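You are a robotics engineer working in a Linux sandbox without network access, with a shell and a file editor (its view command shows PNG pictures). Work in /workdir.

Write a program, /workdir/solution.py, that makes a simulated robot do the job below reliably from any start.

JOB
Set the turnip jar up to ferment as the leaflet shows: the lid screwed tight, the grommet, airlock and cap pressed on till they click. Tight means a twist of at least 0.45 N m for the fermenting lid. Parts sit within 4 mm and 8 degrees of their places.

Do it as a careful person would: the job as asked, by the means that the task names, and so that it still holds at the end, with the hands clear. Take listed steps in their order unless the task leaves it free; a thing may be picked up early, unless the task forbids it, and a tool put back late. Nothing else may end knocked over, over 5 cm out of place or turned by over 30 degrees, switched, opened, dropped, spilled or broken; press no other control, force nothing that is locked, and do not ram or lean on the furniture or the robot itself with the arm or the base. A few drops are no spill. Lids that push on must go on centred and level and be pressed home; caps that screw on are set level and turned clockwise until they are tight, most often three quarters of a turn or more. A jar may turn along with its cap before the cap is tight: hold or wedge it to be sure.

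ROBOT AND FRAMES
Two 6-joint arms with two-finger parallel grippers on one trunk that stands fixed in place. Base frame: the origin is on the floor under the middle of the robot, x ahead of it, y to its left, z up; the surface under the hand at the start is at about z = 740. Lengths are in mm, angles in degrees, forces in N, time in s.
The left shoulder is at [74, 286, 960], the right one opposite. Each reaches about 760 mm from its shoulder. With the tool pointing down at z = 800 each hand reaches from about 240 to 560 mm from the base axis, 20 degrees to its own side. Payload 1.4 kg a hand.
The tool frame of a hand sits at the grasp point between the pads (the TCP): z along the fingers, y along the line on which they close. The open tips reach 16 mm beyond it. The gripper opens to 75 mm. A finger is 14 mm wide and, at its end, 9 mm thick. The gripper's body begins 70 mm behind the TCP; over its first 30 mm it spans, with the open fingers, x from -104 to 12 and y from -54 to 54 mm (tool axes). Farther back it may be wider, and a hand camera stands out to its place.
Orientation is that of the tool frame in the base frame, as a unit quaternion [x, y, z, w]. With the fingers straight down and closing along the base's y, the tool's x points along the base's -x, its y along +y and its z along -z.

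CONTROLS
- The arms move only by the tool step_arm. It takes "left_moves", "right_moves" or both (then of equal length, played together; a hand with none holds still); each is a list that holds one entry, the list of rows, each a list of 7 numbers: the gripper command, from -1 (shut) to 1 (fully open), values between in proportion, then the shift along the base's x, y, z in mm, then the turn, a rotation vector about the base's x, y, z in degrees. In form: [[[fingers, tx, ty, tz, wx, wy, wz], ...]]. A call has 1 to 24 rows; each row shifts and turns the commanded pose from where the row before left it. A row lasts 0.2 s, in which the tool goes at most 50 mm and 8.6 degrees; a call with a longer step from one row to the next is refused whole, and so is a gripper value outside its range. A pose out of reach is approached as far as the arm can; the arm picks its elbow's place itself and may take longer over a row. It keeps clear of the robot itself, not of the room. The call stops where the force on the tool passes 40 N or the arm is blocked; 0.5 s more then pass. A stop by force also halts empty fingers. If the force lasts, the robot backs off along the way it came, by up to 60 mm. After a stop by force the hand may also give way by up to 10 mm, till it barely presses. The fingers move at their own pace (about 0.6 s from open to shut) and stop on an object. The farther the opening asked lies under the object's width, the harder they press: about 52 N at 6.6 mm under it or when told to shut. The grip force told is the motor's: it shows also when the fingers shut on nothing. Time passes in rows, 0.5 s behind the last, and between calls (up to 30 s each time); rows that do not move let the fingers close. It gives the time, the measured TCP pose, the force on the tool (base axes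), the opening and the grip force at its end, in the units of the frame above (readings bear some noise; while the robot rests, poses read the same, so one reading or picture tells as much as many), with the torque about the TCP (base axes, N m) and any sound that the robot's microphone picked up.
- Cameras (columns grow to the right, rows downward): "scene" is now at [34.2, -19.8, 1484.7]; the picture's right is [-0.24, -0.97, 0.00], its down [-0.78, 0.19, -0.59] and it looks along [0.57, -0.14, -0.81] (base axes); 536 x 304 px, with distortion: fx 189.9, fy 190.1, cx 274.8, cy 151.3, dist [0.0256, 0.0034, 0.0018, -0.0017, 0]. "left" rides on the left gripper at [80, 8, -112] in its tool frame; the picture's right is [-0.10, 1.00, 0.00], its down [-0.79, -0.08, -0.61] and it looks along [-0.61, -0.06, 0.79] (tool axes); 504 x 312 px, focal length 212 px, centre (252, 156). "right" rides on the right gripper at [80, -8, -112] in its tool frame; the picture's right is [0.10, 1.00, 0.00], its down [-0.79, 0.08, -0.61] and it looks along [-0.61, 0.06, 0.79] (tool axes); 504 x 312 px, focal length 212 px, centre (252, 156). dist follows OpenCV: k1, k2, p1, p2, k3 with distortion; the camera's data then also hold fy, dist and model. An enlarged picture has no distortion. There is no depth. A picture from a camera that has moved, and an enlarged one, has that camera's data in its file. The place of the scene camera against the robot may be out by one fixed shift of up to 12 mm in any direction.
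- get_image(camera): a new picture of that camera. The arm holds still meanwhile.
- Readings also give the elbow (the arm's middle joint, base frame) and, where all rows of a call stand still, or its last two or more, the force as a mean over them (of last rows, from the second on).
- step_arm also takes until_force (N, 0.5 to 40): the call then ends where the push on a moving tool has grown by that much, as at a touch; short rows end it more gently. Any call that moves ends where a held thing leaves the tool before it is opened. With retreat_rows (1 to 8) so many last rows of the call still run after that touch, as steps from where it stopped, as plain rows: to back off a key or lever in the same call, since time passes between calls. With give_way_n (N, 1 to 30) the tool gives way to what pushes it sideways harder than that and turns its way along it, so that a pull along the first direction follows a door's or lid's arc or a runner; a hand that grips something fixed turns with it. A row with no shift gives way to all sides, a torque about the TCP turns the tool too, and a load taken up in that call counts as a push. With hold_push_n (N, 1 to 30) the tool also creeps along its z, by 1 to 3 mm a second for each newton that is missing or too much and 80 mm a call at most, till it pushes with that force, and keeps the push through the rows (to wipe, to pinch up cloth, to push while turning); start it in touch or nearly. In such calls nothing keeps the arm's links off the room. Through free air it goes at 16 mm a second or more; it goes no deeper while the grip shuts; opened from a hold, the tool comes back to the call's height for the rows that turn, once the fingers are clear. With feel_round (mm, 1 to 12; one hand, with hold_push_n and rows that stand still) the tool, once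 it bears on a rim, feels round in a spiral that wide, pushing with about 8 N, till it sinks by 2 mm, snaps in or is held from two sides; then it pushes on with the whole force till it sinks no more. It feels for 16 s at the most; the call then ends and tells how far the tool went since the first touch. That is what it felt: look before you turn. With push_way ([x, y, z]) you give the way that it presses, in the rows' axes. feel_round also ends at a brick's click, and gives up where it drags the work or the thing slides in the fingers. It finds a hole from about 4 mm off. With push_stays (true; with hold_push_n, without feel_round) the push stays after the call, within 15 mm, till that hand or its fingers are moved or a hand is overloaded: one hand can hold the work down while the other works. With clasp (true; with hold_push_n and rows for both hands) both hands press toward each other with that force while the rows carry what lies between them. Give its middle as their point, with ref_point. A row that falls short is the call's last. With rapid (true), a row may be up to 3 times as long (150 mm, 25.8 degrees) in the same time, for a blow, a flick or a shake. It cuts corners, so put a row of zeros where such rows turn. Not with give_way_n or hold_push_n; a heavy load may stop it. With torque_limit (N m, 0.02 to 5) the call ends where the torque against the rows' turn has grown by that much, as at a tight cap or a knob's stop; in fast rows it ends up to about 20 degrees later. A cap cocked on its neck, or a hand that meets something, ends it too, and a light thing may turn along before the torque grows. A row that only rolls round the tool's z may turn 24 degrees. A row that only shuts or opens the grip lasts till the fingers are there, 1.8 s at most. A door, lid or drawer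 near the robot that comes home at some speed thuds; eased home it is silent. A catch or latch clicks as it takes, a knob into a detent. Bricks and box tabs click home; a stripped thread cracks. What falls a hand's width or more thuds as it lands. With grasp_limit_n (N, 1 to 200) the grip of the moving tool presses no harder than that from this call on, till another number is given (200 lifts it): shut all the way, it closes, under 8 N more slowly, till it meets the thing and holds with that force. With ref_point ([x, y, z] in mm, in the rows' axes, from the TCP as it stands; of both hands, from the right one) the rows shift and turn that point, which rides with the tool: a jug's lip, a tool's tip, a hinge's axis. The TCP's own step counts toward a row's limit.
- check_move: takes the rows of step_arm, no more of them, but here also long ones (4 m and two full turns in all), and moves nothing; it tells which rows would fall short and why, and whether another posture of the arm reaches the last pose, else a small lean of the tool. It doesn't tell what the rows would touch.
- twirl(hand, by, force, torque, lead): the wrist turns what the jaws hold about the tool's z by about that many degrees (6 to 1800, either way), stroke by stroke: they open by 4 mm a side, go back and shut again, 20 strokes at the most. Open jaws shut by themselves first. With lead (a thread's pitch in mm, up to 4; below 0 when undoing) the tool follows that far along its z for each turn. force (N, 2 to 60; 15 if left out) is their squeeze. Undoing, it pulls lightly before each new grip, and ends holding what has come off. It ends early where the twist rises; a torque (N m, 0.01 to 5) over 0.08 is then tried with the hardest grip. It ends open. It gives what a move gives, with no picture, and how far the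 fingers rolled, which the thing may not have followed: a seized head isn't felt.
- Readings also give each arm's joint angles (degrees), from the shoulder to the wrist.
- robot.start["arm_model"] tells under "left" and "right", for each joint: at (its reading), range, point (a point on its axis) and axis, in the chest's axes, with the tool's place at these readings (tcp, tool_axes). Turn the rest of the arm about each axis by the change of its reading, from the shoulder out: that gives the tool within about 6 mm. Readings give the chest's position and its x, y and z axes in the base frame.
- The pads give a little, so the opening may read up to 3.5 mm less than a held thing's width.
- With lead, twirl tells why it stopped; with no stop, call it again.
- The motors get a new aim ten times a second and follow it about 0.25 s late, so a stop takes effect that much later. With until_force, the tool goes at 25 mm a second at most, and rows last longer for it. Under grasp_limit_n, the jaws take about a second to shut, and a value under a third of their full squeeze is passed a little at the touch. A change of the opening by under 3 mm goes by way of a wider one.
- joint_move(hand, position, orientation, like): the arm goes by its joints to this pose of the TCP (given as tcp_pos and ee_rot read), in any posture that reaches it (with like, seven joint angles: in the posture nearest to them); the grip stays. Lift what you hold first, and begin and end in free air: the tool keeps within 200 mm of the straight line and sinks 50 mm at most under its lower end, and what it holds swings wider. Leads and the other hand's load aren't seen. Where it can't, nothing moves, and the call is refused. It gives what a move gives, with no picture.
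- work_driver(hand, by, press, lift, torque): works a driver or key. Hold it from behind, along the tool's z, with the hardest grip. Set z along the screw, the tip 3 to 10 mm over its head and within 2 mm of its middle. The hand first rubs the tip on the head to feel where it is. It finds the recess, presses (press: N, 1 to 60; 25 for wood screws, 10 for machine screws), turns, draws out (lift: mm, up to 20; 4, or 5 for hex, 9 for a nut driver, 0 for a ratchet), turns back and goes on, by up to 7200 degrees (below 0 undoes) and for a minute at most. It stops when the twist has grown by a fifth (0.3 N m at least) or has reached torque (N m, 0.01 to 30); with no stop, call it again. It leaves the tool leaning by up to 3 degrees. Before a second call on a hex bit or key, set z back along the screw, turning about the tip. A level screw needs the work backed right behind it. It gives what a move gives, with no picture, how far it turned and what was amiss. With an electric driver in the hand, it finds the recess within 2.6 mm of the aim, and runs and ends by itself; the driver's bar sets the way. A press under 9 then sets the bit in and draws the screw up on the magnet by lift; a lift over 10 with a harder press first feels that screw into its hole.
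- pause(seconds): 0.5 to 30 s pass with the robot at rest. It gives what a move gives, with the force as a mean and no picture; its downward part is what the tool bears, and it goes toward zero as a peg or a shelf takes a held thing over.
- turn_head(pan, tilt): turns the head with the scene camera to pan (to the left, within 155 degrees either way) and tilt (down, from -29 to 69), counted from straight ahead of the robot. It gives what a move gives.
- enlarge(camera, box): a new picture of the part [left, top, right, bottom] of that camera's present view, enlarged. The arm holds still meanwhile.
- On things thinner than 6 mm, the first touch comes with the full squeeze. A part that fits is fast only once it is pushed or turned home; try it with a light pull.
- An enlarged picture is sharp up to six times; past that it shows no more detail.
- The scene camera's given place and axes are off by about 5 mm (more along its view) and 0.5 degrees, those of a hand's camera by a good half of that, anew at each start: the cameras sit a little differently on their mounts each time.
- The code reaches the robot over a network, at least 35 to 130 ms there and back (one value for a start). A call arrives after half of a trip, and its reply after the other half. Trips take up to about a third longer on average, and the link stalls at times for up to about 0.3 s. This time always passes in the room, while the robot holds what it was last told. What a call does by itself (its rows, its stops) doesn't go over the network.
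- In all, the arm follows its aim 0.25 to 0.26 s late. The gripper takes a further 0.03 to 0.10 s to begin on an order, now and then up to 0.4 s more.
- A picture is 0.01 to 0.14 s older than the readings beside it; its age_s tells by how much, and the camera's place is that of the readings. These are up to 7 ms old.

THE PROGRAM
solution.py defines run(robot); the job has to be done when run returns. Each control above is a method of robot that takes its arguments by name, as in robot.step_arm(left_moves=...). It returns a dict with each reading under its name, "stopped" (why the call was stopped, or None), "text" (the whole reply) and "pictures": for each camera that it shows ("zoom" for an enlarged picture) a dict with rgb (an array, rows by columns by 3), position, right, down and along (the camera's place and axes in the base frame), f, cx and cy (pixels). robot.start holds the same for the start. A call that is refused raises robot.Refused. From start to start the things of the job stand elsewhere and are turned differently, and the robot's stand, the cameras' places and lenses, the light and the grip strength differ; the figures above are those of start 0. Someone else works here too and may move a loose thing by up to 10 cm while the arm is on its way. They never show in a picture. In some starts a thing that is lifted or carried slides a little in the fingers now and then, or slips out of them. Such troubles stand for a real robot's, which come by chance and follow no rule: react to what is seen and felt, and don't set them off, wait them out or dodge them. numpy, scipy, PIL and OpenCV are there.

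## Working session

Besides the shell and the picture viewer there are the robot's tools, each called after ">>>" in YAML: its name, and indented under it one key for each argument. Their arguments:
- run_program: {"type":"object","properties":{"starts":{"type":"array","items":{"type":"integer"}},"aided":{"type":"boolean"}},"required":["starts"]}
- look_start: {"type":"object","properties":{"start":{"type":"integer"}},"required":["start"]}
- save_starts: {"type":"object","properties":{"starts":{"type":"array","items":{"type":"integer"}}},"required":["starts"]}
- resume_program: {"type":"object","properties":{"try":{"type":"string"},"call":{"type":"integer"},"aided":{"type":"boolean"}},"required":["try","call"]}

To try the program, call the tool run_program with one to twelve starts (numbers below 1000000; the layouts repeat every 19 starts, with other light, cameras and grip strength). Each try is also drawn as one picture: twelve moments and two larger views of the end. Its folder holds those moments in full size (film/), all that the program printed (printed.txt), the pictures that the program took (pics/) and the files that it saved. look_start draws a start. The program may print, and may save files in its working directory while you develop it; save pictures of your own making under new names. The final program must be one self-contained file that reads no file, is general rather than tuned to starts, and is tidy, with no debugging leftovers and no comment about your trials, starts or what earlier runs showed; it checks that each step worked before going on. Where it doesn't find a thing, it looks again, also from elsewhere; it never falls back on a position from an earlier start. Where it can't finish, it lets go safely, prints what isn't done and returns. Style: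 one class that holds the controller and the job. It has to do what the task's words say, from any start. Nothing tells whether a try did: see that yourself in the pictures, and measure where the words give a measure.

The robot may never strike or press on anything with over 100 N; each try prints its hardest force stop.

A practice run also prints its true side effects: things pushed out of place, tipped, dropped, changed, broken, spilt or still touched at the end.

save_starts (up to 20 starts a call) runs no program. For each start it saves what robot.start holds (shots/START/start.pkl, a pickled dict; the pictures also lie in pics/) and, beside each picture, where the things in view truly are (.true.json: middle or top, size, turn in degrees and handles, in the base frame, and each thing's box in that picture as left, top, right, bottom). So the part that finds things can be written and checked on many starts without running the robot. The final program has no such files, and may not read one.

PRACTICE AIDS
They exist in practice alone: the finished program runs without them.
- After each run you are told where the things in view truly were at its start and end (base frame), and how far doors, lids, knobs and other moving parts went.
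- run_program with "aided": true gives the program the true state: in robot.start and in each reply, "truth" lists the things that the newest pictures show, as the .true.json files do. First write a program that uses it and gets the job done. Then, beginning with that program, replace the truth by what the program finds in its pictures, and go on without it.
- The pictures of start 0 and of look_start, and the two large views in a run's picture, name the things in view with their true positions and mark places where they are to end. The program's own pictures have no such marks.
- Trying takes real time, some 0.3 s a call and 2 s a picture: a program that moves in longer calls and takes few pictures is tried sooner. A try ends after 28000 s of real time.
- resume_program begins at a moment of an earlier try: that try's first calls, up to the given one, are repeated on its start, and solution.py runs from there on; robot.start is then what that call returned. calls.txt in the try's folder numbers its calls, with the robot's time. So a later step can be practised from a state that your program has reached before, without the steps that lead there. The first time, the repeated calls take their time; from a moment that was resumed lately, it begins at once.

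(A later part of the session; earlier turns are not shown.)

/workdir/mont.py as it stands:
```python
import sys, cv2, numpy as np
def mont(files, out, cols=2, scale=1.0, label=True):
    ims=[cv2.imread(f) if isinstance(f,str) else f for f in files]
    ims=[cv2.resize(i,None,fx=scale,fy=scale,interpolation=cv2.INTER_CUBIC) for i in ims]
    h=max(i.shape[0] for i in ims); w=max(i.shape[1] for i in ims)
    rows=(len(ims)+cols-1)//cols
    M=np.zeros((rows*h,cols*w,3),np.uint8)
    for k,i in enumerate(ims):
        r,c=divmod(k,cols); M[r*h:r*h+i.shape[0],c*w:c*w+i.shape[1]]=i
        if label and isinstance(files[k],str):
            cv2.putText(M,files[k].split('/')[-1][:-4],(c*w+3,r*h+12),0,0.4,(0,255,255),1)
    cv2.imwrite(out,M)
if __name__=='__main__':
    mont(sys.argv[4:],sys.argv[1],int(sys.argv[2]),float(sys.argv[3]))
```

>>> run_program:
  starts: [0,2,4,5,8,9,14,15,17,18]
  aided: true

```text
start 0: the program ran to its end; ended at 91 s after 77 calls; force stops 0; side effects: none; picture: runs/008_start0/film.png
truly, at the start (base frame, mm): turnip jar middle [545.0, -4.0, 815.0], turned 78.0 degrees; pickle follower middle [309.0, 190.0, 768.0], turned 14.0 degrees; stoneware weight middle [352.0, 22.0, 747.0], turned -129.0 degrees; stoneware weight middle [321.0, 309.0, 752.0], turned 110.0 degrees; jar gasket middle [527.0, 177.0, 761.0], turned -89.0 degrees; airlock bell middle [315.0, -85.0, 757.0], turned 97.0 degrees; fermenting lid middle [613.0, -346.0, 763.0], turned 91.0 degrees; lid grommet middle [442.0, -222.0, 758.0], turned 144.0 degrees; airlock cup middle [438.0, -285.0, 782.0], turned 110.0 degrees; airlock cap middle [447.0, -412.0, 747.0], turned 142.0 degrees; grey fermenting board middle [476.0, -255.0, 754.0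], turned -90.0 degrees; white fermenting board middle [471.0, 231.0, 748.0], turned -89.0 degrees
truly, at the end (base frame, mm): turnip jar middle [545.0, -4.0, 815.0], turned 78.0 degrees; pickle follower middle [309.0, 190.0, 768.0], turned 14.0 degrees; stoneware weight middle [352.0, 22.0, 747.0], turned -129.0 degrees; stoneware weight middle [321.0, 309.0, 752.0], turned 110.0 degrees; jar gasket middle [527.0, 177.0, 761.0], turned -89.0 degrees; airlock bell middle [315.0, -85.0, 757.0], turned 97.0 degrees; fermenting lid middle [613.0, -346.0, 763.0], turned 91.0 degrees; lid grommet middle [442.0, -222.0, 758.0], turned 144.0 degrees; airlock cup middle [438.0, -285.0, 782.0], turned 110.0 degrees; fermenting leaflet middle [764.0, -34.0, 873.0], turned -96.0 degrees; grey fermenting board middle [476.0, -255.0, 754.0], turned -90.0 degrees; white fermenting board middle [471.0, 231.0, 748.0], turned -89.0 degrees

start 2: the program ran to its end; ended at 82 s after 77 calls; force stops 0; side effects: none; picture: runs/008_start2/film.png
truly, at the start (base frame, mm): turnip jar middle [466.0, 28.0, 815.0], turned -81.0 degrees; pickle follower middle [417.0, 324.0, 772.0], turned -174.0 degrees; stoneware weight middle [334.0, 64.0, 747.0], turned -148.0 degrees; stoneware weight middle [584.0, -22.0, 747.0], turned 154.0 degrees; jar gasket middle [535.0, 216.0, 761.0], turned -91.0 degrees; airlock bell middle [335.0, -368.0, 757.0], turned 7.0 degrees; fermenting lid middle [480.0, -261.0, 766.0], turned 13.0 degrees; lid grommet middle [472.0, -356.0, 750.0], turned 178.0 degrees; airlock cup middle [612.0, -259.0, 774.0], turned 141.0 degrees; airlock cap middle [345.0, -38.0, 747.0], turned -150.0 degrees; white fermenting board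 middle [481.0, 273.0, 748.0], turned -91.0 degrees; grey fermenting board middle [476.0, -205.0, 754.0], turned -90.0 degrees
truly, at the end (base frame, mm): turnip jar middle [466.0, 28.0, 815.0], turned -81.0 degrees; pickle follower middle [417.0, 324.0, 772.0], turned -174.0 degrees; stoneware weight middle [334.0, 64.0, 747.0], turned -148.0 degrees; stoneware weight middle [584.0, -22.0, 747.0], turned 154.0 degrees; jar gasket middle [535.0, 216.0, 761.0], turned -91.0 degrees; airlock bell middle [335.0, -368.0, 757.0], turned 7.0 degrees; fermenting lid middle [480.0, -261.0, 766.0], turned 13.0 degrees; lid grommet middle [472.0, -356.0, 750.0], turned 178.0 degrees; airlock cup middle [612.0, -259.0, 774.0], turned 141.0 degrees; airlock cap middle [345.0, -38.0, 747.0], turned -150.0 degrees; grey fermenting board middle [476.0, -205.0, 754.0], turned -90.0 degrees; white fermenting board middle [481.0, 273.0, 748.0], turned -91.0 degrees; fermenting leaflet middle [762.0, 140.0, 873.0], turned -89.0 degrees

start 4: the program ran to its end; ended at 99 s after 78 calls; force stops 0; side effects: none; picture: runs/008_start4/film.png
truly, at the start (base frame, mm): turnip jar middle [580.0, -63.0, 815.0], turned -151.0 degrees; pickle follower middle [424.0, 5.0, 768.0], turned 157.0 degrees; stoneware weight middle [471.0, 290.0, 753.0], turned 128.0 degrees; stoneware weight middle [482.0, 105.0, 755.0], turned 101.0 degrees; jar gasket middle [590.0, 109.0, 761.0], turned -89.0 degrees; airlock bell middle [369.0, -266.0, 751.0], turned 87.0 degrees; fermenting lid middle [571.0, -266.0, 766.0], turned 3.0 degrees; lid grommet middle [378.0, -320.0, 750.0], turned -98.0 degrees; airlock cup middle [444.0, -209.0, 782.0], turned -38.0 degrees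; airlock cap middle [540.0, -465.0, 747.0], turned -172.0 degrees; white fermenting board middle [534.0, 163.0, 748.0], turned -89.0 degrees; grey fermenting board middle [525.0, -288.0, 754.0], turned -90.0 degrees
truly, at the end (base frame, mm): turnip jar middle [580.0, -63.0, 815.0], turned -151.0 degrees; pickle follower middle [424.0, 5.0, 768.0], turned 157.0 degrees; stoneware weight middle [471.0, 290.0, 753.0], turned 128.0 degrees; stoneware weight middle [482.0, 105.0, 755.0], turned 101.0 degrees; jar gasket middle [590.0, 109.0, 761.0], turned -89.0 degrees; airlock bell middle [369.0, -266.0, 751.0], turned 87.0 degrees; fermenting lid middle [571.0, -266.0, 766.0], turned 3.0 degrees; lid grommet middle [378.0, -320.0, 750.0], turned -98.0 degrees; airlock cup middle [444.0, -209.0, 782.0], turned -38.0 degrees; grey fermenting board middle [525.0, -288.0, 754.0], turned -90.0 degrees; fermenting leaflet middle [825.0, -168.0, 873.0], turned -83.0 degrees; white fermenting board middle [534.0, 163.0, 748.0], turned -89.0 degrees

start 5: the program ran to its end; ended at 90 s after 77 calls; force stops 0; side effects: none; picture: runs/008_start5/film.png
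truly, at the start (base frame, mm): turnip jar middle [345.0, 78.0, 815.0], turned 107.0 degrees; pickle follower middle [307.0, 295.0, 772.0], turned 178.0 degrees; stoneware weight middle [308.0, 439.0, 755.0], turned 109.0 degrees; stoneware weight middle [499.0, 431.0, 755.0], turned 104.0 degrees; jar gasket middle [465.0, 261.0, 761.0], turned -93.0 degrees; airlock bell middle [332.0, -57.0, 765.0], turned 25.0 degrees; fermenting lid middle [470.0, -124.0, 766.0], turned 4.0 degrees; lid grommet middle [510.0, 79.0, 750.0], turned 133.0 degrees; airlock cup middle [269.0, -123.0, 774.0], turned -13.0 degrees; airlock cap middle [340.0, -316.0, 747.0], turned 86.0 degrees; white fermenting board middle [413.0, 319.0, 748.0], turned -93.0 degrees; grey fermenting board middle [426.0, -155.0, 754.0], turned -90.0 degrees
truly, at the end (base frame, mm): turnip jar middle [345.0, 78.0, 815.0], turned 107.0 degrees; pickle follower middle [307.0, 295.0, 772.0], turned 178.0 degrees; stoneware weight middle [308.0, 439.0, 755.0], turned 109.0 degrees; stoneware weight middle [499.0, 431.0, 755.0], turned 104.0 degrees; jar gasket middle [465.0, 261.0, 761.0], turned -93.0 degrees; airlock bell middle [332.0, -57.0, 765.0], turned 25.0 degrees; fermenting lid middle [470.0, -124.0, 766.0], turned 4.0 degrees; lid grommet middle [510.0, 79.0, 750.0], turned 133.0 degrees; airlock cup middle [269.0, -123.0, 774.0], turned -13.0 degrees; airlock cap middle [340.0, -316.0, 747.0], turned 86.0 degrees; grey fermenting board middle [426.0, -155.0, 754.0], turned -90.0 degrees; white fermenting board middle [413.0, 319.0, 748.0], turned -93.0 degrees; fermenting leaflet middle [734.0, 134.0, 873.0], turned -88.0 degrees

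start 8: the program ran to its end; ended at 95 s after 77 calls; force stops 0; side effects: none; picture: runs/008_start8/film.png
truly, at the start (base frame, mm): turnip jar middle [597.0, 12.0, 815.0], turned 0.0 degrees; pickle follower middle [361.0, 26.0, 764.0], turned -19.0 degrees; stoneware weight middle [483.0, 246.0, 755.0], turned -136.0 degrees; stoneware weight middle [365.0, 209.0, 747.0], turned 95.0 degrees; jar gasket middle [581.0, 160.0, 761.0], turned -90.0 degrees; airlock bell middle [527.0, -121.0, 757.0], turned -34.0 degrees; fermenting lid middle [569.0, -232.0, 766.0], turned 156.0 degrees; lid grommet middle [398.0, -67.0, 750.0], turned -17.0 degrees; airlock cup middle [379.0, -207.0, 774.0], turned 42.0 degrees; airlock cap middle [534.0, -371.0, 755.0], turned 44.0 degrees; grey fermenting board middle [526.0, -255.0, 754.0], turned -90.0 degrees; white fermenting board middle [526.0, 215.0, 748.0], turned -90.0 degrees
truly, at the end (base frame, mm): turnip jar middle [597.0, 12.0, 815.0], turned 0.0 degrees; pickle follower middle [361.0, 26.0, 764.0], turned -19.0 degrees; stoneware weight middle [483.0, 246.0, 755.0], turned -136.0 degrees; stoneware weight middle [365.0, 209.0, 747.0], turned 95.0 degrees; jar gasket middle [581.0, 160.0, 761.0], turned -90.0 degrees; airlock bell middle [527.0, -121.0, 757.0], turned -34.0 degrees; fermenting lid middle [569.0, -232.0, 766.0], turned 156.0 degrees; lid grommet middle [398.0, -67.0, 750.0], turned -17.0 degrees; airlock cup middle [358.0, -184.0, 758.0], turned 42.0 degrees; fermenting leaflet middle [822.0, -1.0, 873.0], turned -87.0 degrees; white fermenting board middle [526.0, 215.0, 748.0], turned -90.0 degrees; grey fermenting board middle [526.0, -255.0, 754.0],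 turned -90.0 degrees

start 9: the program ran to its end; ended at 79 s after 77 calls; force stops 0; side effects: none; picture: runs/008_start9/film.png
truly, at the start (base frame, mm): turnip jar middle [433.0, 38.0, 815.0], turned -89.0 degrees; pickle follower middle [521.0, 350.0, 772.0], turned -7.0 degrees; stoneware weight middle [268.0, 322.0, 747.0], turned -108.0 degrees; stoneware weight middle [297.0, 61.0, 747.0], turned -176.0 degrees; jar gasket middle [481.0, 210.0, 761.0], turned -90.0 degrees; airlock bell middle [523.0, 36.0, 757.0], turned 1.0 degrees; fermenting lid middle [421.0, -228.0, 766.0], turned -104.0 degrees; lid grommet middle [360.0, -40.0, 750.0], turned 145.0 degrees; airlock cup middle [274.0, -265.0, 774.0], turned -78.0 degrees; airlock cap middle [530.0, -43.0, 747.0], turned -98.0 degrees; white fermenting board middle [426.0, 265.0, 748.0], turned -90.0 degrees; grey fermenting board middle [426.0, -205.0, 754.0], turned -90.0 degrees
truly, at the end (base frame, mm): turnip jar middle [433.0, 38.0, 815.0], turned -89.0 degrees; pickle follower middle [521.0, 350.0, 772.0], turned -7.0 degrees; stoneware weight middle [268.0, 322.0, 747.0], turned -108.0 degrees; stoneware weight middle [297.0, 61.0, 747.0], turned -176.0 degrees; jar gasket middle [481.0, 210.0, 761.0], turned -90.0 degrees; fermenting lid middle [421.0, -228.0, 766.0], turned -104.0 degrees; lid grommet middle [360.0, -40.0, 750.0], turned 145.0 degrees; airlock cup middle [274.0, -265.0, 774.0], turned -78.0 degrees; airlock cap middle [530.0, -43.0, 747.0], turned -98.0 degrees; grey fermenting board middle [426.0, -205.0, 754.0], turned -90.0 degrees; white fermenting board middle [426.0, 265.0, 748.0], turned -90.0 degrees; fermenting leaflet middle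 [736.0, -40.0, 873.0], turned -95.0 degrees

start 14: the program ran to its end; ended at 88 s after 77 calls; force stops 0; side effects: none; picture: runs/008_start14/film.png
truly, at the start (base frame, mm): turnip jar middle [488.0, 85.0, 815.0], turned 163.0 degrees; pickle follower middle [342.0, 304.0, 772.0], turned 26.0 degrees; stoneware weight middle [475.0, 397.0, 755.0], turned -166.0 degrees; stoneware weight middle [369.0, 477.0, 754.0], turned 140.0 degrees; jar gasket middle [502.0, 280.0, 761.0], turned -97.0 degrees; airlock bell middle [316.0, -265.0, 750.0], turned 91.0 degrees; fermenting lid middle [589.0, -276.0, 763.0], turned 11.0 degrees; lid grommet middle [340.0, 86.0, 750.0], turned -109.0 degrees; airlock cup middle [354.0, -18.0, 774.0], turned 115.0 degrees; airlock cap middle [314.0, -179.0, 747.0], turned -137.0 degrees; white fermenting board middle [454.0, 341.0, 748.0], turned -97.0 degrees; grey fermenting board middle [476.0, -155.0, 754.0], turned -90.0 degrees
truly, at the end (base frame, mm): turnip jar middle [488.0, 85.0, 815.0], turned 163.0 degrees; pickle follower middle [342.0, 304.0, 772.0], turned 26.0 degrees; stoneware weight middle [475.0, 397.0, 755.0], turned -166.0 degrees; stoneware weight middle [369.0, 477.0, 754.0], turned 140.0 degrees; jar gasket middle [502.0, 280.0, 761.0], turned -97.0 degrees; airlock bell middle [316.0, -265.0, 750.0], turned 91.0 degrees; fermenting lid middle [589.0, -276.0, 763.0], turned 11.0 degrees; lid grommet middle [340.0, 86.0, 750.0], turned -109.0 degrees; airlock cup middle [354.0, -18.0, 774.0], turned 115.0 degrees; airlock cap middle [314.0, -179.0, 747.0], turned -137.0 degrees; grey fermenting board middle [476.0, -155.0, 754.0], turned -90.0 degrees; white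 fermenting board middle [454.0, 341.0, 748.0], turned -97.0 degrees; fermenting leaflet middle [776.0, 119.0, 873.0], turned -89.0 degrees

start 15: the program ran to its end; ended at 86 s after 77 calls; force stops 0; side effects: none; picture: runs/008_start15/film.png
truly, at the start (base frame, mm): turnip jar middle [431.0, -123.0, 815.0], turned -99.0 degrees; pickle follower middle [330.0, 227.0, 772.0], turned -9.0 degrees; stoneware weight middle [311.0, -57.0, 747.0], turned 28.0 degrees; stoneware weight middle [441.0, 232.0, 755.0], turned 95.0 degrees; jar gasket middle [481.0, 60.0, 761.0], turned -90.0 degrees; airlock bell middle [564.0, -120.0, 757.0], turned -25.0 degrees; fermenting lid middle [499.0, -289.0, 766.0], turned 107.0 degrees; lid grommet middle [279.0, -389.0, 751.0], turned -72.0 degrees; airlock cup middle [350.0, -512.0, 774.0], turned -28.0 degrees; airlock cap middle [505.0, -451.0, 755.0], turned 170.0 degrees; grey fermenting board middle [426.0, -355.0, 754.0], turned -90.0 degrees; white fermenting board middle [426.0, 115.0, 748.0], turned -90.0 degrees
truly, at the end (base frame, mm): turnip jar middle [431.0, -123.0, 815.0], turned -99.0 degrees; pickle follower middle [330.0, 227.0, 772.0], turned -9.0 degrees; stoneware weight middle [311.0, -57.0, 747.0], turned 28.0 degrees; stoneware weight middle [441.0, 232.0, 755.0], turned 95.0 degrees; jar gasket middle [481.0, 60.0, 761.0], turned -90.0 degrees; airlock bell middle [564.0, -120.0, 757.0], turned -25.0 degrees; fermenting lid middle [499.0, -289.0, 766.0], turned 107.0 degrees; lid grommet middle [279.0, -389.0, 751.0], turned -72.0 degrees; airlock cup middle [350.0, -512.0, 774.0], turned -28.0 degrees; airlock cap middle [505.0, -451.0, 755.0], turned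 170.0 degrees; grey fermenting board middle [426.0, -355.0, 754.0], turned -90.0 degrees; white fermenting board middle [426.0, 115.0, 748.0], turned -90.0 degrees; fermenting leaflet middle [708.0, 0.0, 873.0], turned -86.0 degrees

start 17: the program ran to its end; ended at 90 s after 78 calls; force stops 0; side effects: none; picture: runs/008_start17/film.png
truly, at the start (base frame, mm): turnip jar middle [450.0, -57.0, 815.0], turned -119.0 degrees; pickle follower middle [448.0, 100.0, 772.0], turned 2.0 degrees; stoneware weight middle [415.0, 192.0, 755.0], turned 171.0 degrees; stoneware weight middle [558.0, 330.0, 752.0], turned -44.0 degrees; jar gasket middle [596.0, 138.0, 761.0], turned -86.0 degrees; airlock bell middle [681.0, -396.0, 750.0], turned -96.0 degrees; fermenting lid middle [615.0, -151.0, 763.0], turned 152.0 degrees; lid grommet middle [494.0, -284.0, 758.0], turned 46.0 degrees; airlock cup middle [375.0, -390.0, 774.0], turned 0.0 degrees; airlock cap middle [381.0, -198.0, 752.0], turned 137.0 degrees; grey fermenting board middle [526.0, -305.0, 754.0], turned -90.0 degrees; white fermenting board middle [537.0, 189.0, 748.0], turned -86.0 degrees
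truly, at the end (base frame, mm): turnip jar middle [450.0, -57.0, 815.0], turned -119.0 degrees; pickle follower middle [448.0, 100.0, 772.0], turned 2.0 degrees; stoneware weight middle [415.0, 192.0, 755.0], turned 171.0 degrees; stoneware weight middle [558.0, 330.0, 752.0], turned -44.0 degrees; jar gasket middle [596.0, 138.0, 761.0], turned -86.0 degrees; fermenting lid middle [615.0, -151.0, 763.0], turned 152.0 degrees; lid grommet middle [494.0, -284.0, 758.0], turned 46.0 degrees; airlock cup middle [375.0, -390.0, 774.0], turned 0.0 degrees; airlock cap middle [381.0, -198.0, 752.0], turned 137.0 degrees; grey fermenting board middle [526.0, -305.0, 754.0], turned -90.0 degrees; white fermenting board middle [537.0, 189.0, 748.0], turned -86.0 degrees; fermenting leaflet middle [837.0, -72.0, 873.0], turned -83.0 degrees

start 18: the program ran to its end; ended at 91 s after 77 calls; force stops 0; side effects: none; picture: runs/008_start18/film.png
truly, at the start (base frame, mm): turnip jar middle [431.0, -28.0, 815.0], turned -180.0 degrees; pickle follower middle [300.0, 153.0, 772.0], turned -79.0 degrees; stoneware weight middle [296.0, 310.0, 755.0], turned 30.0 degrees; stoneware weight middle [497.0, 291.0, 755.0], turned 82.0 degrees; jar gasket middle [468.0, 145.0, 761.0], turned -89.0 degrees; airlock bell middle [562.0, -13.0, 757.0], turned -115.0 degrees; fermenting lid middle [406.0, -415.0, 762.0], turned -103.0 degrees; lid grommet middle [566.0, -349.0, 752.0], turned 126.0 degrees; airlock cup middle [269.0, 20.0, 774.0], turned 116.0 degrees; airlock cap middle [263.0, -253.0, 747.0], turned -38.0 degrees; grey fermenting board middle [426.0, -255.0, 754.0], turned -90.0 degrees; white fermenting board middle [412.0, 199.0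, 748.0], turned -89.0 degrees
truly, at the end (base frame, mm): turnip jar middle [431.0, -28.0, 815.0], turned -180.0 degrees; pickle follower middle [300.0, 153.0, 772.0], turned -79.0 degrees; stoneware weight middle [296.0, 310.0, 755.0], turned 30.0 degrees; stoneware weight middle [497.0, 291.0, 755.0], turned 82.0 degrees; jar gasket middle [468.0, 145.0, 761.0], turned -89.0 degrees; airlock bell middle [562.0, -13.0, 757.0], turned -115.0 degrees; fermenting lid middle [406.0, -415.0, 762.0], turned -103.0 degrees; lid grommet middle [566.0, -349.0, 752.0], turned 126.0 degrees; airlock cup middle [269.0, 20.0, 774.0], turned 116.0 degrees; airlock cap middle [263.0, -253.0, 747.0], turned -38.0 degrees; grey fermenting board middle [426.0, -255.0, 754.0], turned -90.0 degrees; white fermenting board middle [412.0, 199.0, 748.0], turned -89.0 degrees; fermenting leaflet middle [728.0, 17.0, 873.0], turned -79.0 degrees
```

```bash
cd /workdir; python3 - <<'E'
import pickle,cv2
from mont import mont
S=pickle.load(open('runs/008_start8/shots.pkl','rb'))
for i,s in enumerate(S):
    c=[t for t in s['truth'] if 'cup' in t['name']]
    if c: print(i,s['tag'],s['read']['time_s'],c[0]['centre'],c[0]['tilt'],end=' | ')
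ims=[]
for st in(8,17):
    S=pickle.load(open(f'runs/008_start{st}/shots.pkl','rb')); ims+=[S[i]['rgb'][:,:,::-1].copy() for i in (0,4,5,6,7,1,2,3)]
mont(ims,'tmp/a.png',4,.9)
E
```

```text
0 scene_full 4.7 [379.0, -207.0, 774.0] 0 | 1 tile 4.7 [379.0, -207.0, 774.0] 0 | 2 tile 4.7 [379.0, -207.0, 774.0] 0 | 3 tile 4.7 [379.0, -207.0, 774.0] 0 | 4 tile 4.7 [379.0, -207.0, 774.0] 0 | 5 tile 4.7 [379.0, -207.0, 774.0] 0 | 6 tile 4.7 [379.0, -207.0, 774.0] 0 | 7 tile 4.7 [379.0, -207.0, 774.0] 0 | 8 s_jar 4.7 [379.0, -207.0, 774.0] 0 | 9 fing1 9.9 [379.0, -207.0, 774.0] 0 | 10 fing1 9.9 [379.0, -207.0, 774.0] 0 | 11 fing-1 12.4 [379.0, -207.0, 774.0] 0 | 12 fing-1 12.4 [379.0, -207.0, 774.0] 0 | 13 turnip jar_full 21.4 [379.0, -207.0, 774.0] 0 | 14 turnip jar 21.4 [379.0, -207.0, 774.0] 0 | 15 pickle follower_full 28.3 [379.0, -207.0, 774.0] 0 | 16 pickle follower 28.3 [379.0, -207.0, 774.0] 0 | 17 jar gasket_full 34.1 [379.0, -207.0, 774.0] 0 | 18 jar gasket 34.1 [379.0, -207.0, 774.0] 0 | 19 stoneware weight_full 41.0 [379.0, -207.0, 774.0] 0 | 20 stoneware weight 41.0 [379.0, -207.0, 774.0] 0 | 21 stoneware weight_full 48.0 [379.0, -207.0, 774.0] 0 | 22 stoneware weight 48.0 [379.0, -207.0, 774.0] 0 | 23 airlock cap_full 60.9 [379.0, -207.0, 774.0] 0 | 24 airlock cap 60.9 [379.0, -207.0, 774.0] 0 | 25 fermenting lid_full 67.6 [379.0, -207.0, 774.0] 0 | 26 fermenting lid 67.6 [379.0, -207.0, 774.0] 0 | 27 airlock cup_full 75.0 [358.0, -184.0, 758.0] 90 | 28 airlock cup 75.0 [358.0, -184.0, 758.0] 90 | 29 airlock bell_full 80.8 [358.0, -184.0, 758.0] 90 | 30 airlock bell 80.8 [358.0, -184.0, 758.0] 90 | 31 lid grommet_full 86.0 [358.0, -184.0, 758.0] 90 | 32 lid grommet 86.0 [358.0, -184.0, 758.0] 90 | 33 turnip jar_full 93.7 [358.0, -184.0, 758.0] 90 | 34 turnip jar 93.7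 [358.0, -184.0, 758.0] 90 | 
```

View /workdir/tmp/a.png

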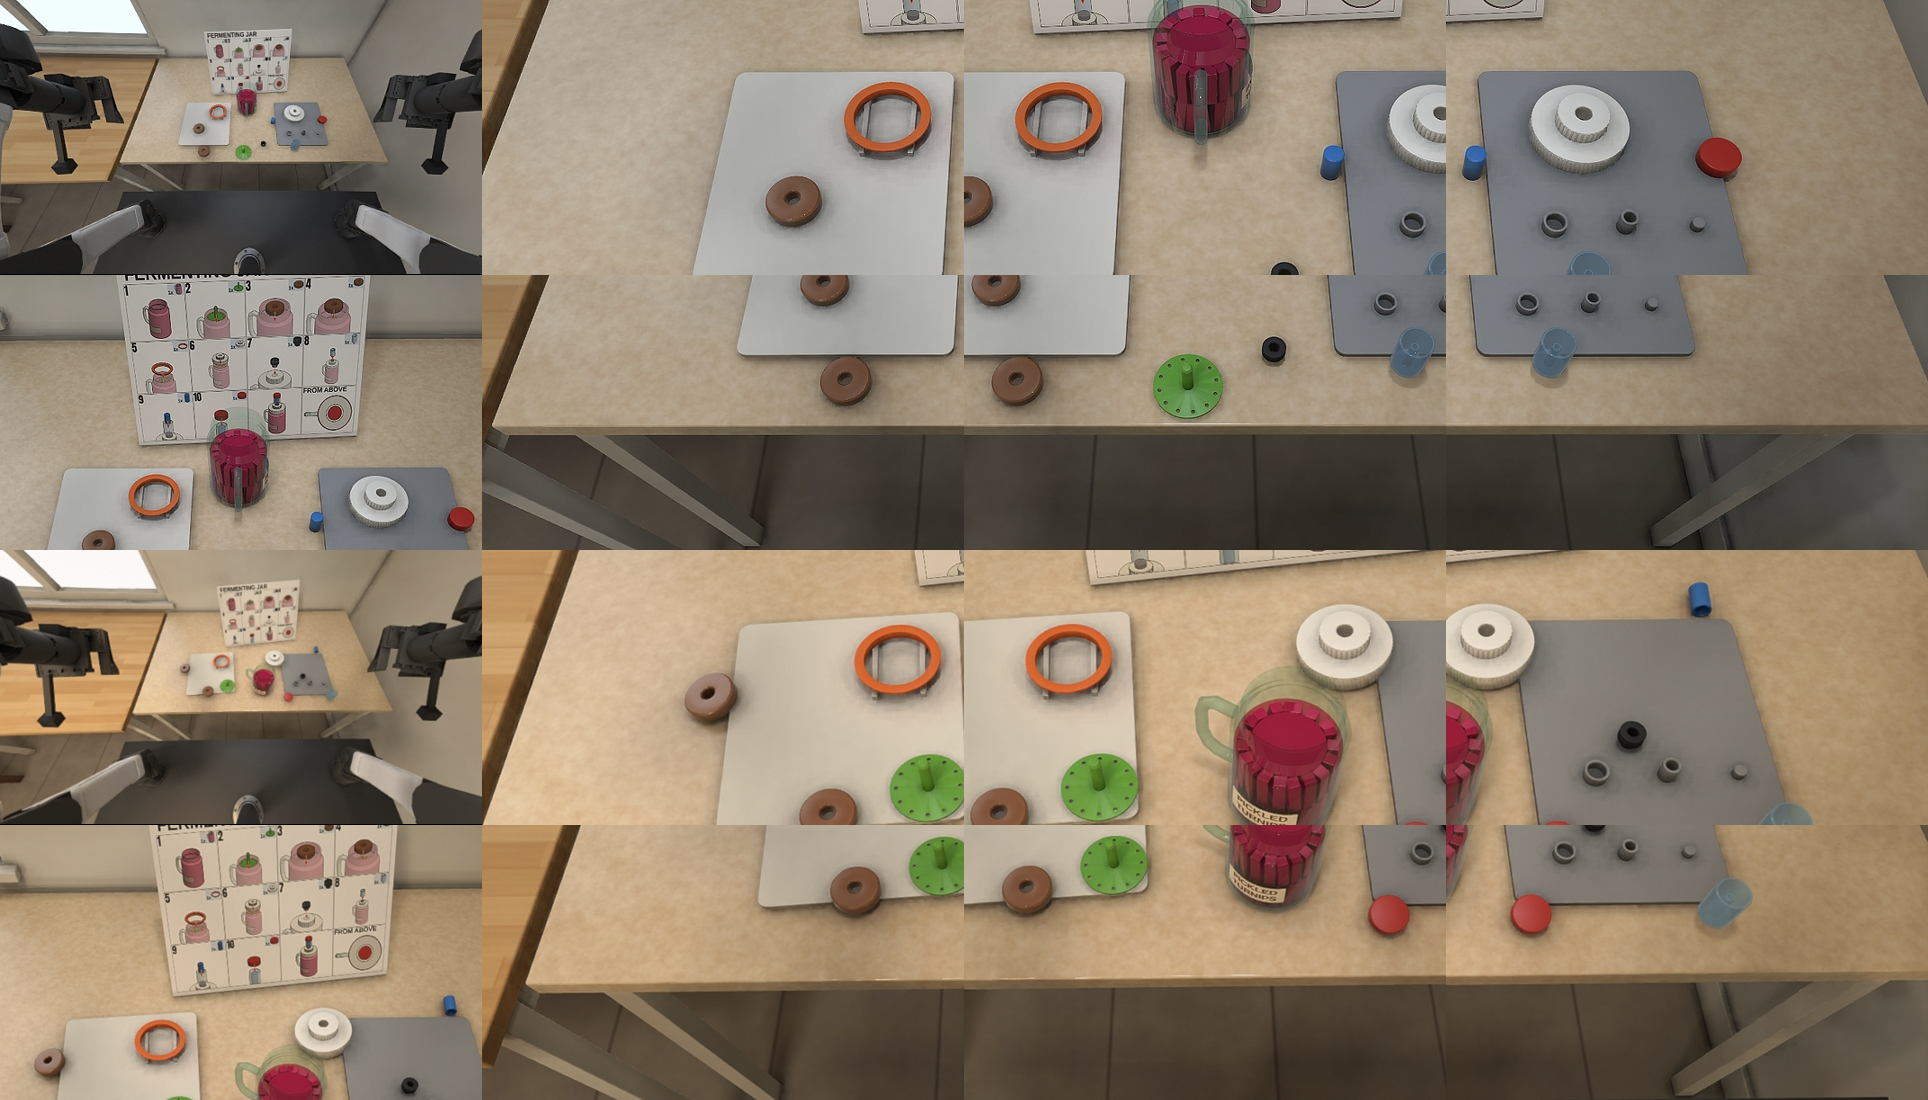

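```bash
cd /workdir; python3 - <<'E'
import pickle,cv2,glob,numpy as np
from mont import mont
np.set_printoptions(precision=2,suppress=True,linewidth=200)
def pr(p,X):
    d=np.array(X)-p['position']; z=d@p['along']; return int(p['cx']+p['f']*(d@p['right'])/z),int(p['cy']+p['f']*(d@p['down'])/z)
off={'follower':(0,22,-20),'weight':(0,17,7),'gasket':(0,40,5),'bell':(0,0,0),'lid':(0,38,3),'grommet':(-8,0,0),'cup':(0,0,5),'cap':(0,0,7),'jar':(0,0,15)}
print('table rgb | '+' '.join(off),'grey white')
for f in sorted(glob.glob('runs/008*/shots.pkl')):
    S=pickle.load(open(f,'rb')); T=S[0]['all']; tiles=S[1:7]
    def col(X):
        for p in tiles:
            u,v=pr(p,X); H,W=p['rgb'].shape[:2]
            if 5<u<W-5 and 5<v<H-5: return np.median(p['rgb'][v-2:v+3,u-2:u+3].reshape(-1,3),0)+1.
        return np.full(3,np.nan)
    B={t['name'].split()[0]:np.array(t['centre']) for t in T if 'board' in t['name']}
    tab=np.nanmedian([col(B['white']+[x,y,0]) for x in(-100,0,100) for y in (180,220)]+[col(B['grey']+[x,-y,0]) for x in(-100,0,100) for y in (180,220)],0)
    def ch(c): l=np.log(c/tab); return '(%.2f %.2f %.1f)'%(l[0]-l[1],l[2]-l[1],l[1])
    print(tab.astype(int),' '.join(ch(col(np.array([t for t in T if t['name'].endswith(n)][0]['centre'])+o)) if any(t['name'].endswith(n) for t in T) else '-' for n,o in off.items()),ch(col(B['grey']+[0,100,0])),ch(col(B['white']+[0,0,0])),[ (s['cam'][0],np.median(s['rgb'][:120].reshape(-1,3),0).astype(int).tolist()) for s in S[9:11]][:0])
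ims=[]
for st in(0,2,4,5,8,9,14,15,17,18):
    S=pickle.load(open(f'runs/008_start{st}/shots.pkl','rb')); ims+=[s['rgb'][:,96:408,::-1].copy() for s in S if s['tag'] in('turnip jar','airlock cup','lid grommet','fermenting lid')]
mont(ims,'tmp/a.png',10,.62)
E
```

```text
table rgb | follower weight gasket bell lid grommet cup cap jar grey white
[197 169 132] (-0.54 -0.65 -0.2) (0.26 -0.12 -0.5) (0.55 -0.35 -0.5) (-0.42 0.52 -0.6) (-0.10 0.16 0.2) (-0.15 0.16 -1.2) (-0.30 0.34 -0.4) (1.08 0.03 -1.3) (1.00 0.56 -1.3) (-0.12 0.20 -0.2) (-0.10 0.16 0.2) []Traceback (most recent call last):
  File "<stdin>", line 16, in <module>
KeyError: 'grey'
```

View /workdir/tmp/a.png

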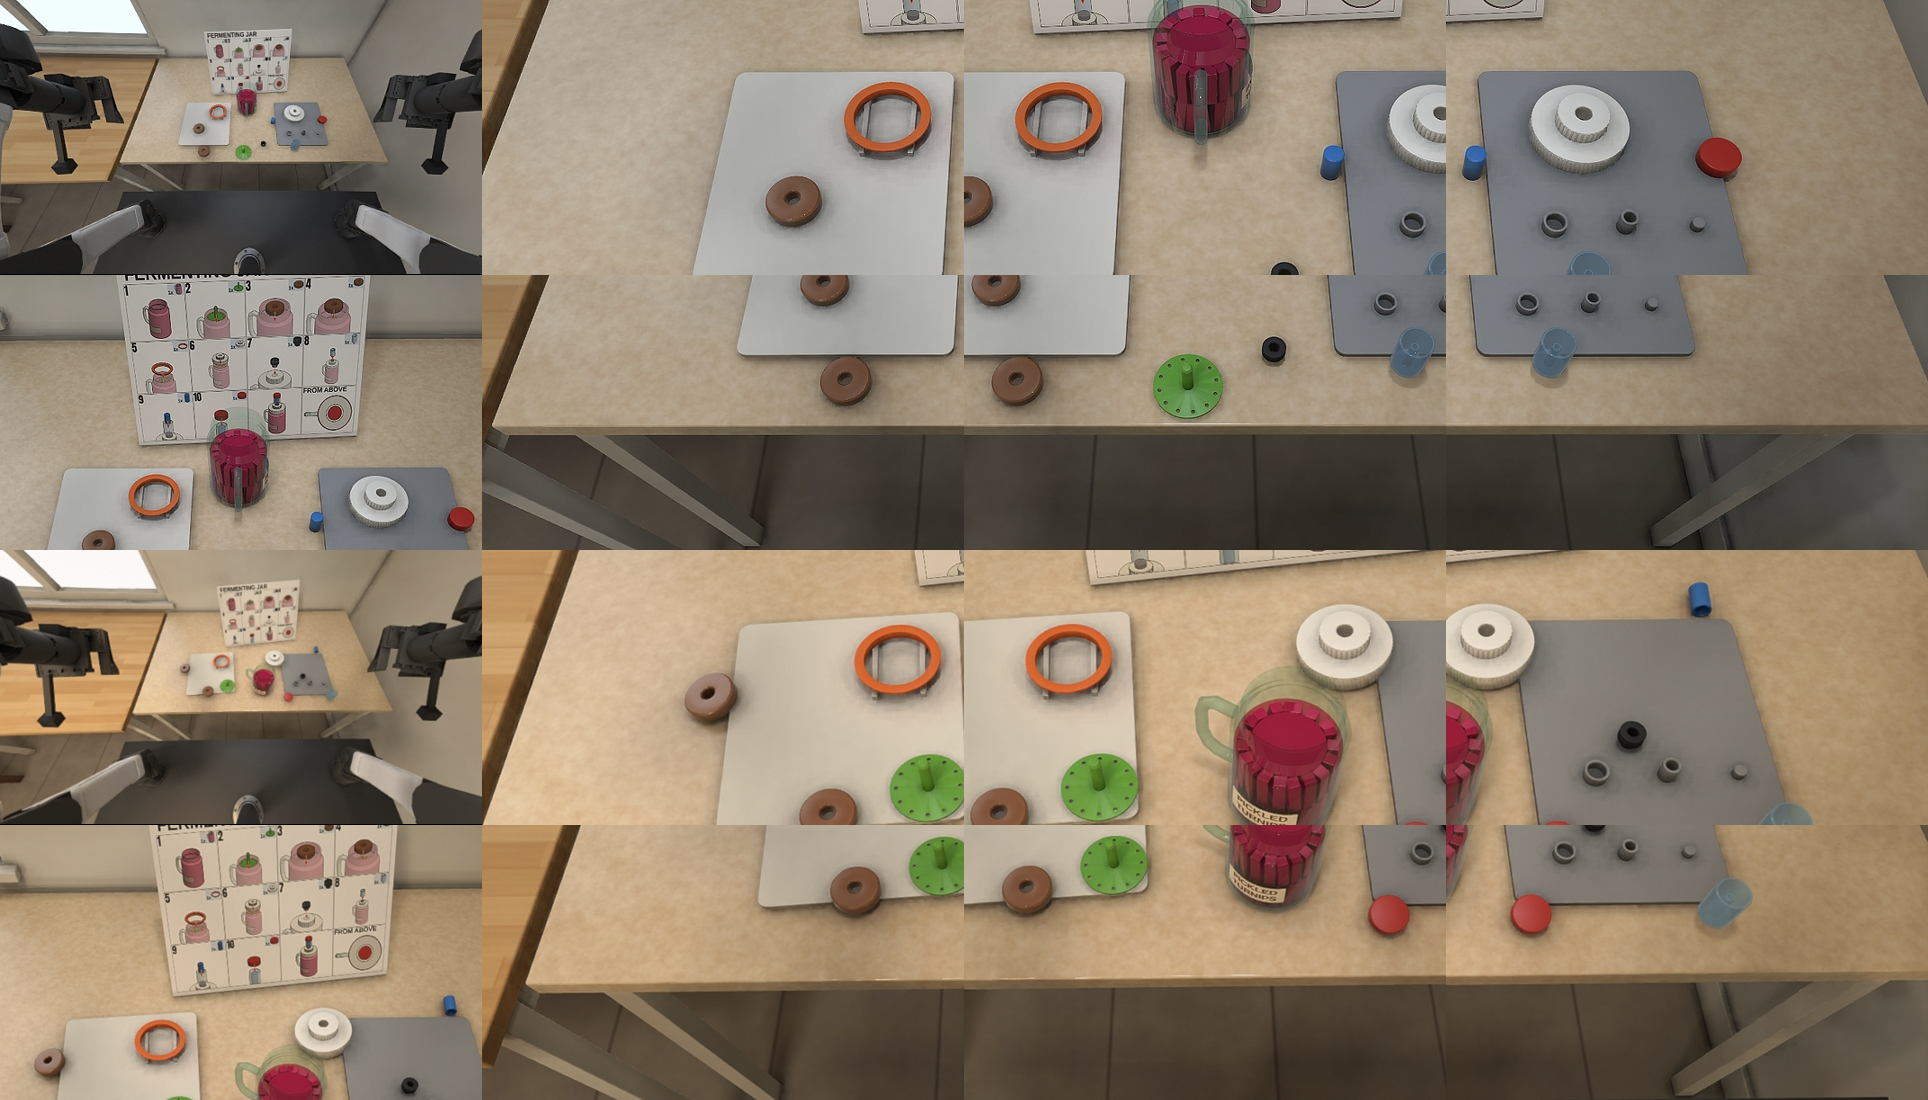

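```bash
cd /workdir; rm tmp/*.png; cat > dat.py <<'E'
import pickle,json,glob,numpy as np
def truth(st):
    d={}
    for f in glob.glob(f'shots/{st%19}/pics/*.true.json'):
        for t in json.load(open(f))['things']: d[t['name']+str(t['centre'])]=t
    for f in glob.glob(f'runs/008_start{st%19}/shots.pkl'):
        for t in pickle.load(open(f,'rb'))[0]['all']: d[t['name']+str(t['centre'])]=t
    return list(d.values())
def short(t): return t['name'].split()[0] if 'board' in t['name'] else t['name'].split()[-1]
SET=(0,2,4,5,8,9,14,15,17,18)
def shots(st): return pickle.load(open(f'runs/008_start{st}/shots.pkl','rb'))
E
python3 - <<'E'
import pickle,cv2,glob,numpy as np
from mont import mont
from dat import *
np.set_printoptions(precision=2,suppress=True,linewidth=200)
def pr(p,X):
    d=np.array(X)-p['position']; z=d@p['along']; return int(p['cx']+p['f']*(d@p['right'])/z),int(p['cy']+p['f']*(d@p['down'])/z)
off={'follower':(0,22,-20),'weight':(0,17,7),'gasket':(0,40,5),'bell':(0,0,0),'lid':(0,38,3),'grommet':(-8,0,0),'cup':(0,0,5),'cap':(0,0,7),'jar':(0,0,15)}
print('table rgb | '+' '.join(off),'grey white')
for st in SET:
    S=shots(st); T=truth(st); tiles=S[1:7]
    def col(X):
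        for p in tiles:
            u,v=pr(p,X); H,W=p['rgb'].shape[:2]
            if 5<u<W-5 and 5<v<H-5: return np.median(p['rgb'][v-2:v+3,u-2:u+3].reshape(-1,3),0)+1.
        return np.full(3,np.nan)
    B={t['name'].split()[0]:np.array(t['centre']) for t in T if 'board' in t['name']}
    tab=np.nanmedian([col(B['white']+[x,y,0]) for x in(-100,0,100) for y in (180,220)]+[col(B['grey']+[x,-y,0]) for x in(-100,0,100) for y in (180,220)],0)
    def ch(c): l=np.log(c/tab); return '(%.2f %.2f %.1f)'%(l[0]-l[1],l[2]-l[1],l[1])
    print(tab.astype(int),' '.join(ch(col(np.array([t for t in T if t['name'].endswith(n)][0]['centre'])+o)) if any(t['name'].endswith(n) for t in T) else '-' for n,o in off.items()),ch(col(B['grey']+[0,100,0])),ch(col(B['white']+[0,0,0])))
ims=[]
for st in SET:
    S=shots(st); ims+=[s['rgb'][:,96:408,::-1].copy() for s in S if s['tag'] in('turnip jar','airlock cup','lid grommet','fermenting lid')]
mont(ims,'tmp/a.png',10,.62)
E
```

```text
table rgb | follower weight gasket bell lid grommet cup cap jar grey white
[197 169 132] (-0.54 -0.65 -0.2) (0.26 -0.12 -0.5) (0.55 -0.35 -0.5) (-0.42 0.52 -0.6) (-0.10 0.16 0.2) (-0.15 0.16 -1.2) (-0.30 0.34 -0.4) (1.08 0.03 -1.3) (1.00 0.56 -1.3) (-0.12 0.20 -0.2) (-0.10 0.16 0.2)
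[173 153 116] (-0.57 -0.60 -0.0) (0.19 -0.01 -0.5) (0.60 -0.43 -0.6) (-0.31 0.39 -1.2) (-0.10 0.18 0.3) (0.02 -0.02 -0.2) (-0.29 0.31 -0.6) (0.66 0.20 -0.6) (1.38 0.87 -1.7) (-0.13 0.21 -0.2) (-0.10 0.17 0.2)
[164 146 122] (-0.53 -0.61 -0.0) (0.14 0.07 -0.4) (0.61 -0.51 -0.5) (-0.68 0.64 -0.4) (-0.10 0.15 0.2) (-0.08 0.10 -1.7) (-0.28 0.29 -0.5) (1.19 0.04 -1.3) (1.47 0.89 -1.7) (-0.12 0.20 -0.2) (-0.09 0.13 0.2)
[175 145 112] (-0.59 -0.64 -0.1) (0.21 -0.05 -0.5) (0.22 -0.01 -0.3) (-0.59 0.41 -0.4) (-0.08 0.13 0.2) (0.07 -0.08 -1.9) (-0.24 0.21 -0.3) (1.16 -0.03 -1.3) (1.45 0.84 -1.8) (-0.09 0.16 -0.3) (-0.09 0.16 0.1)
[164 148 125] (-0.43 -0.51 -0.2) (0.11 0.07 -0.4) (-0.08 0.14 0.1) (-0.35 0.43 -0.7) (-0.12 0.16 0.3) (0.02 0.00 -0.6) (-0.30 0.32 -0.5) (1.10 0.07 -1.2) (1.27 0.79 -1.7) (-0.13 0.22 -0.2) (-0.10 0.15 0.1)
[144 120  88] (-0.56 -0.35 0.0) (0.24 -0.02 -0.5) (-0.08 0.17 0.1) (1.30 0.83 -1.6) (-0.11 0.18 0.3) (-0.13 0.19 -1.2) (-0.32 0.36 -0.4) (0.48 0.18 -0.7) (1.41 0.93 -1.8) (-0.13 0.23 -0.1) (-0.12 0.19 0.3)
[192 163 129] (-0.58 -0.61 -0.1) (0.13 0.10 -0.4) (0.63 -0.34 -1.2) (-0.65 0.64 -0.4) (-0.09 0.16 0.2) (-0.03 0.03 -2.1) (-0.29 0.28 -0.5) (1.06 0.10 -1.2) (1.50 0.93 -1.7) (-0.12 0.21 -0.2) (-0.09 0.16 0.1)
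[142 121  91] (-0.56 -0.58 -0.2) (0.21 -0.03 -0.5) (0.49 -0.21 -0.4) (-0.38 0.50 -1.0) (-0.06 0.16 -0.1) (0.04 -0.01 -0.9) (-0.35 0.34 -0.3) (1.05 0.10 -1.4) (0.98 0.61 -1.4) (-0.13 0.24 -0.3) (-0.10 0.20 0.3)
[185 160 126] (-0.54 -0.67 -0.1) (0.25 -0.09 -0.7) (0.62 -0.37 -0.8) (-1.21 0.83 -1.8) (-0.09 0.15 0.3) (-0.11 0.16 -1.1) (-0.27 0.26 -0.4) (0.80 0.16 -0.9) (1.33 0.76 -1.6) (-0.10 0.18 -0.2) (-0.07 0.13 0.2)
[180 154 122] (-0.54 -0.56 -0.2) (0.24 -0.05 -0.5) (0.58 -0.44 -0.5) (-0.52 0.57 -0.6) (-0.11 0.17 0.1) (-0.09 0.16 -1.7) (-0.28 0.29 -0.3) (0.97 0.15 -1.1) (1.37 0.87 -1.5) (-0.12 0.23 -0.2) (-0.10 0.17 0.2)
```

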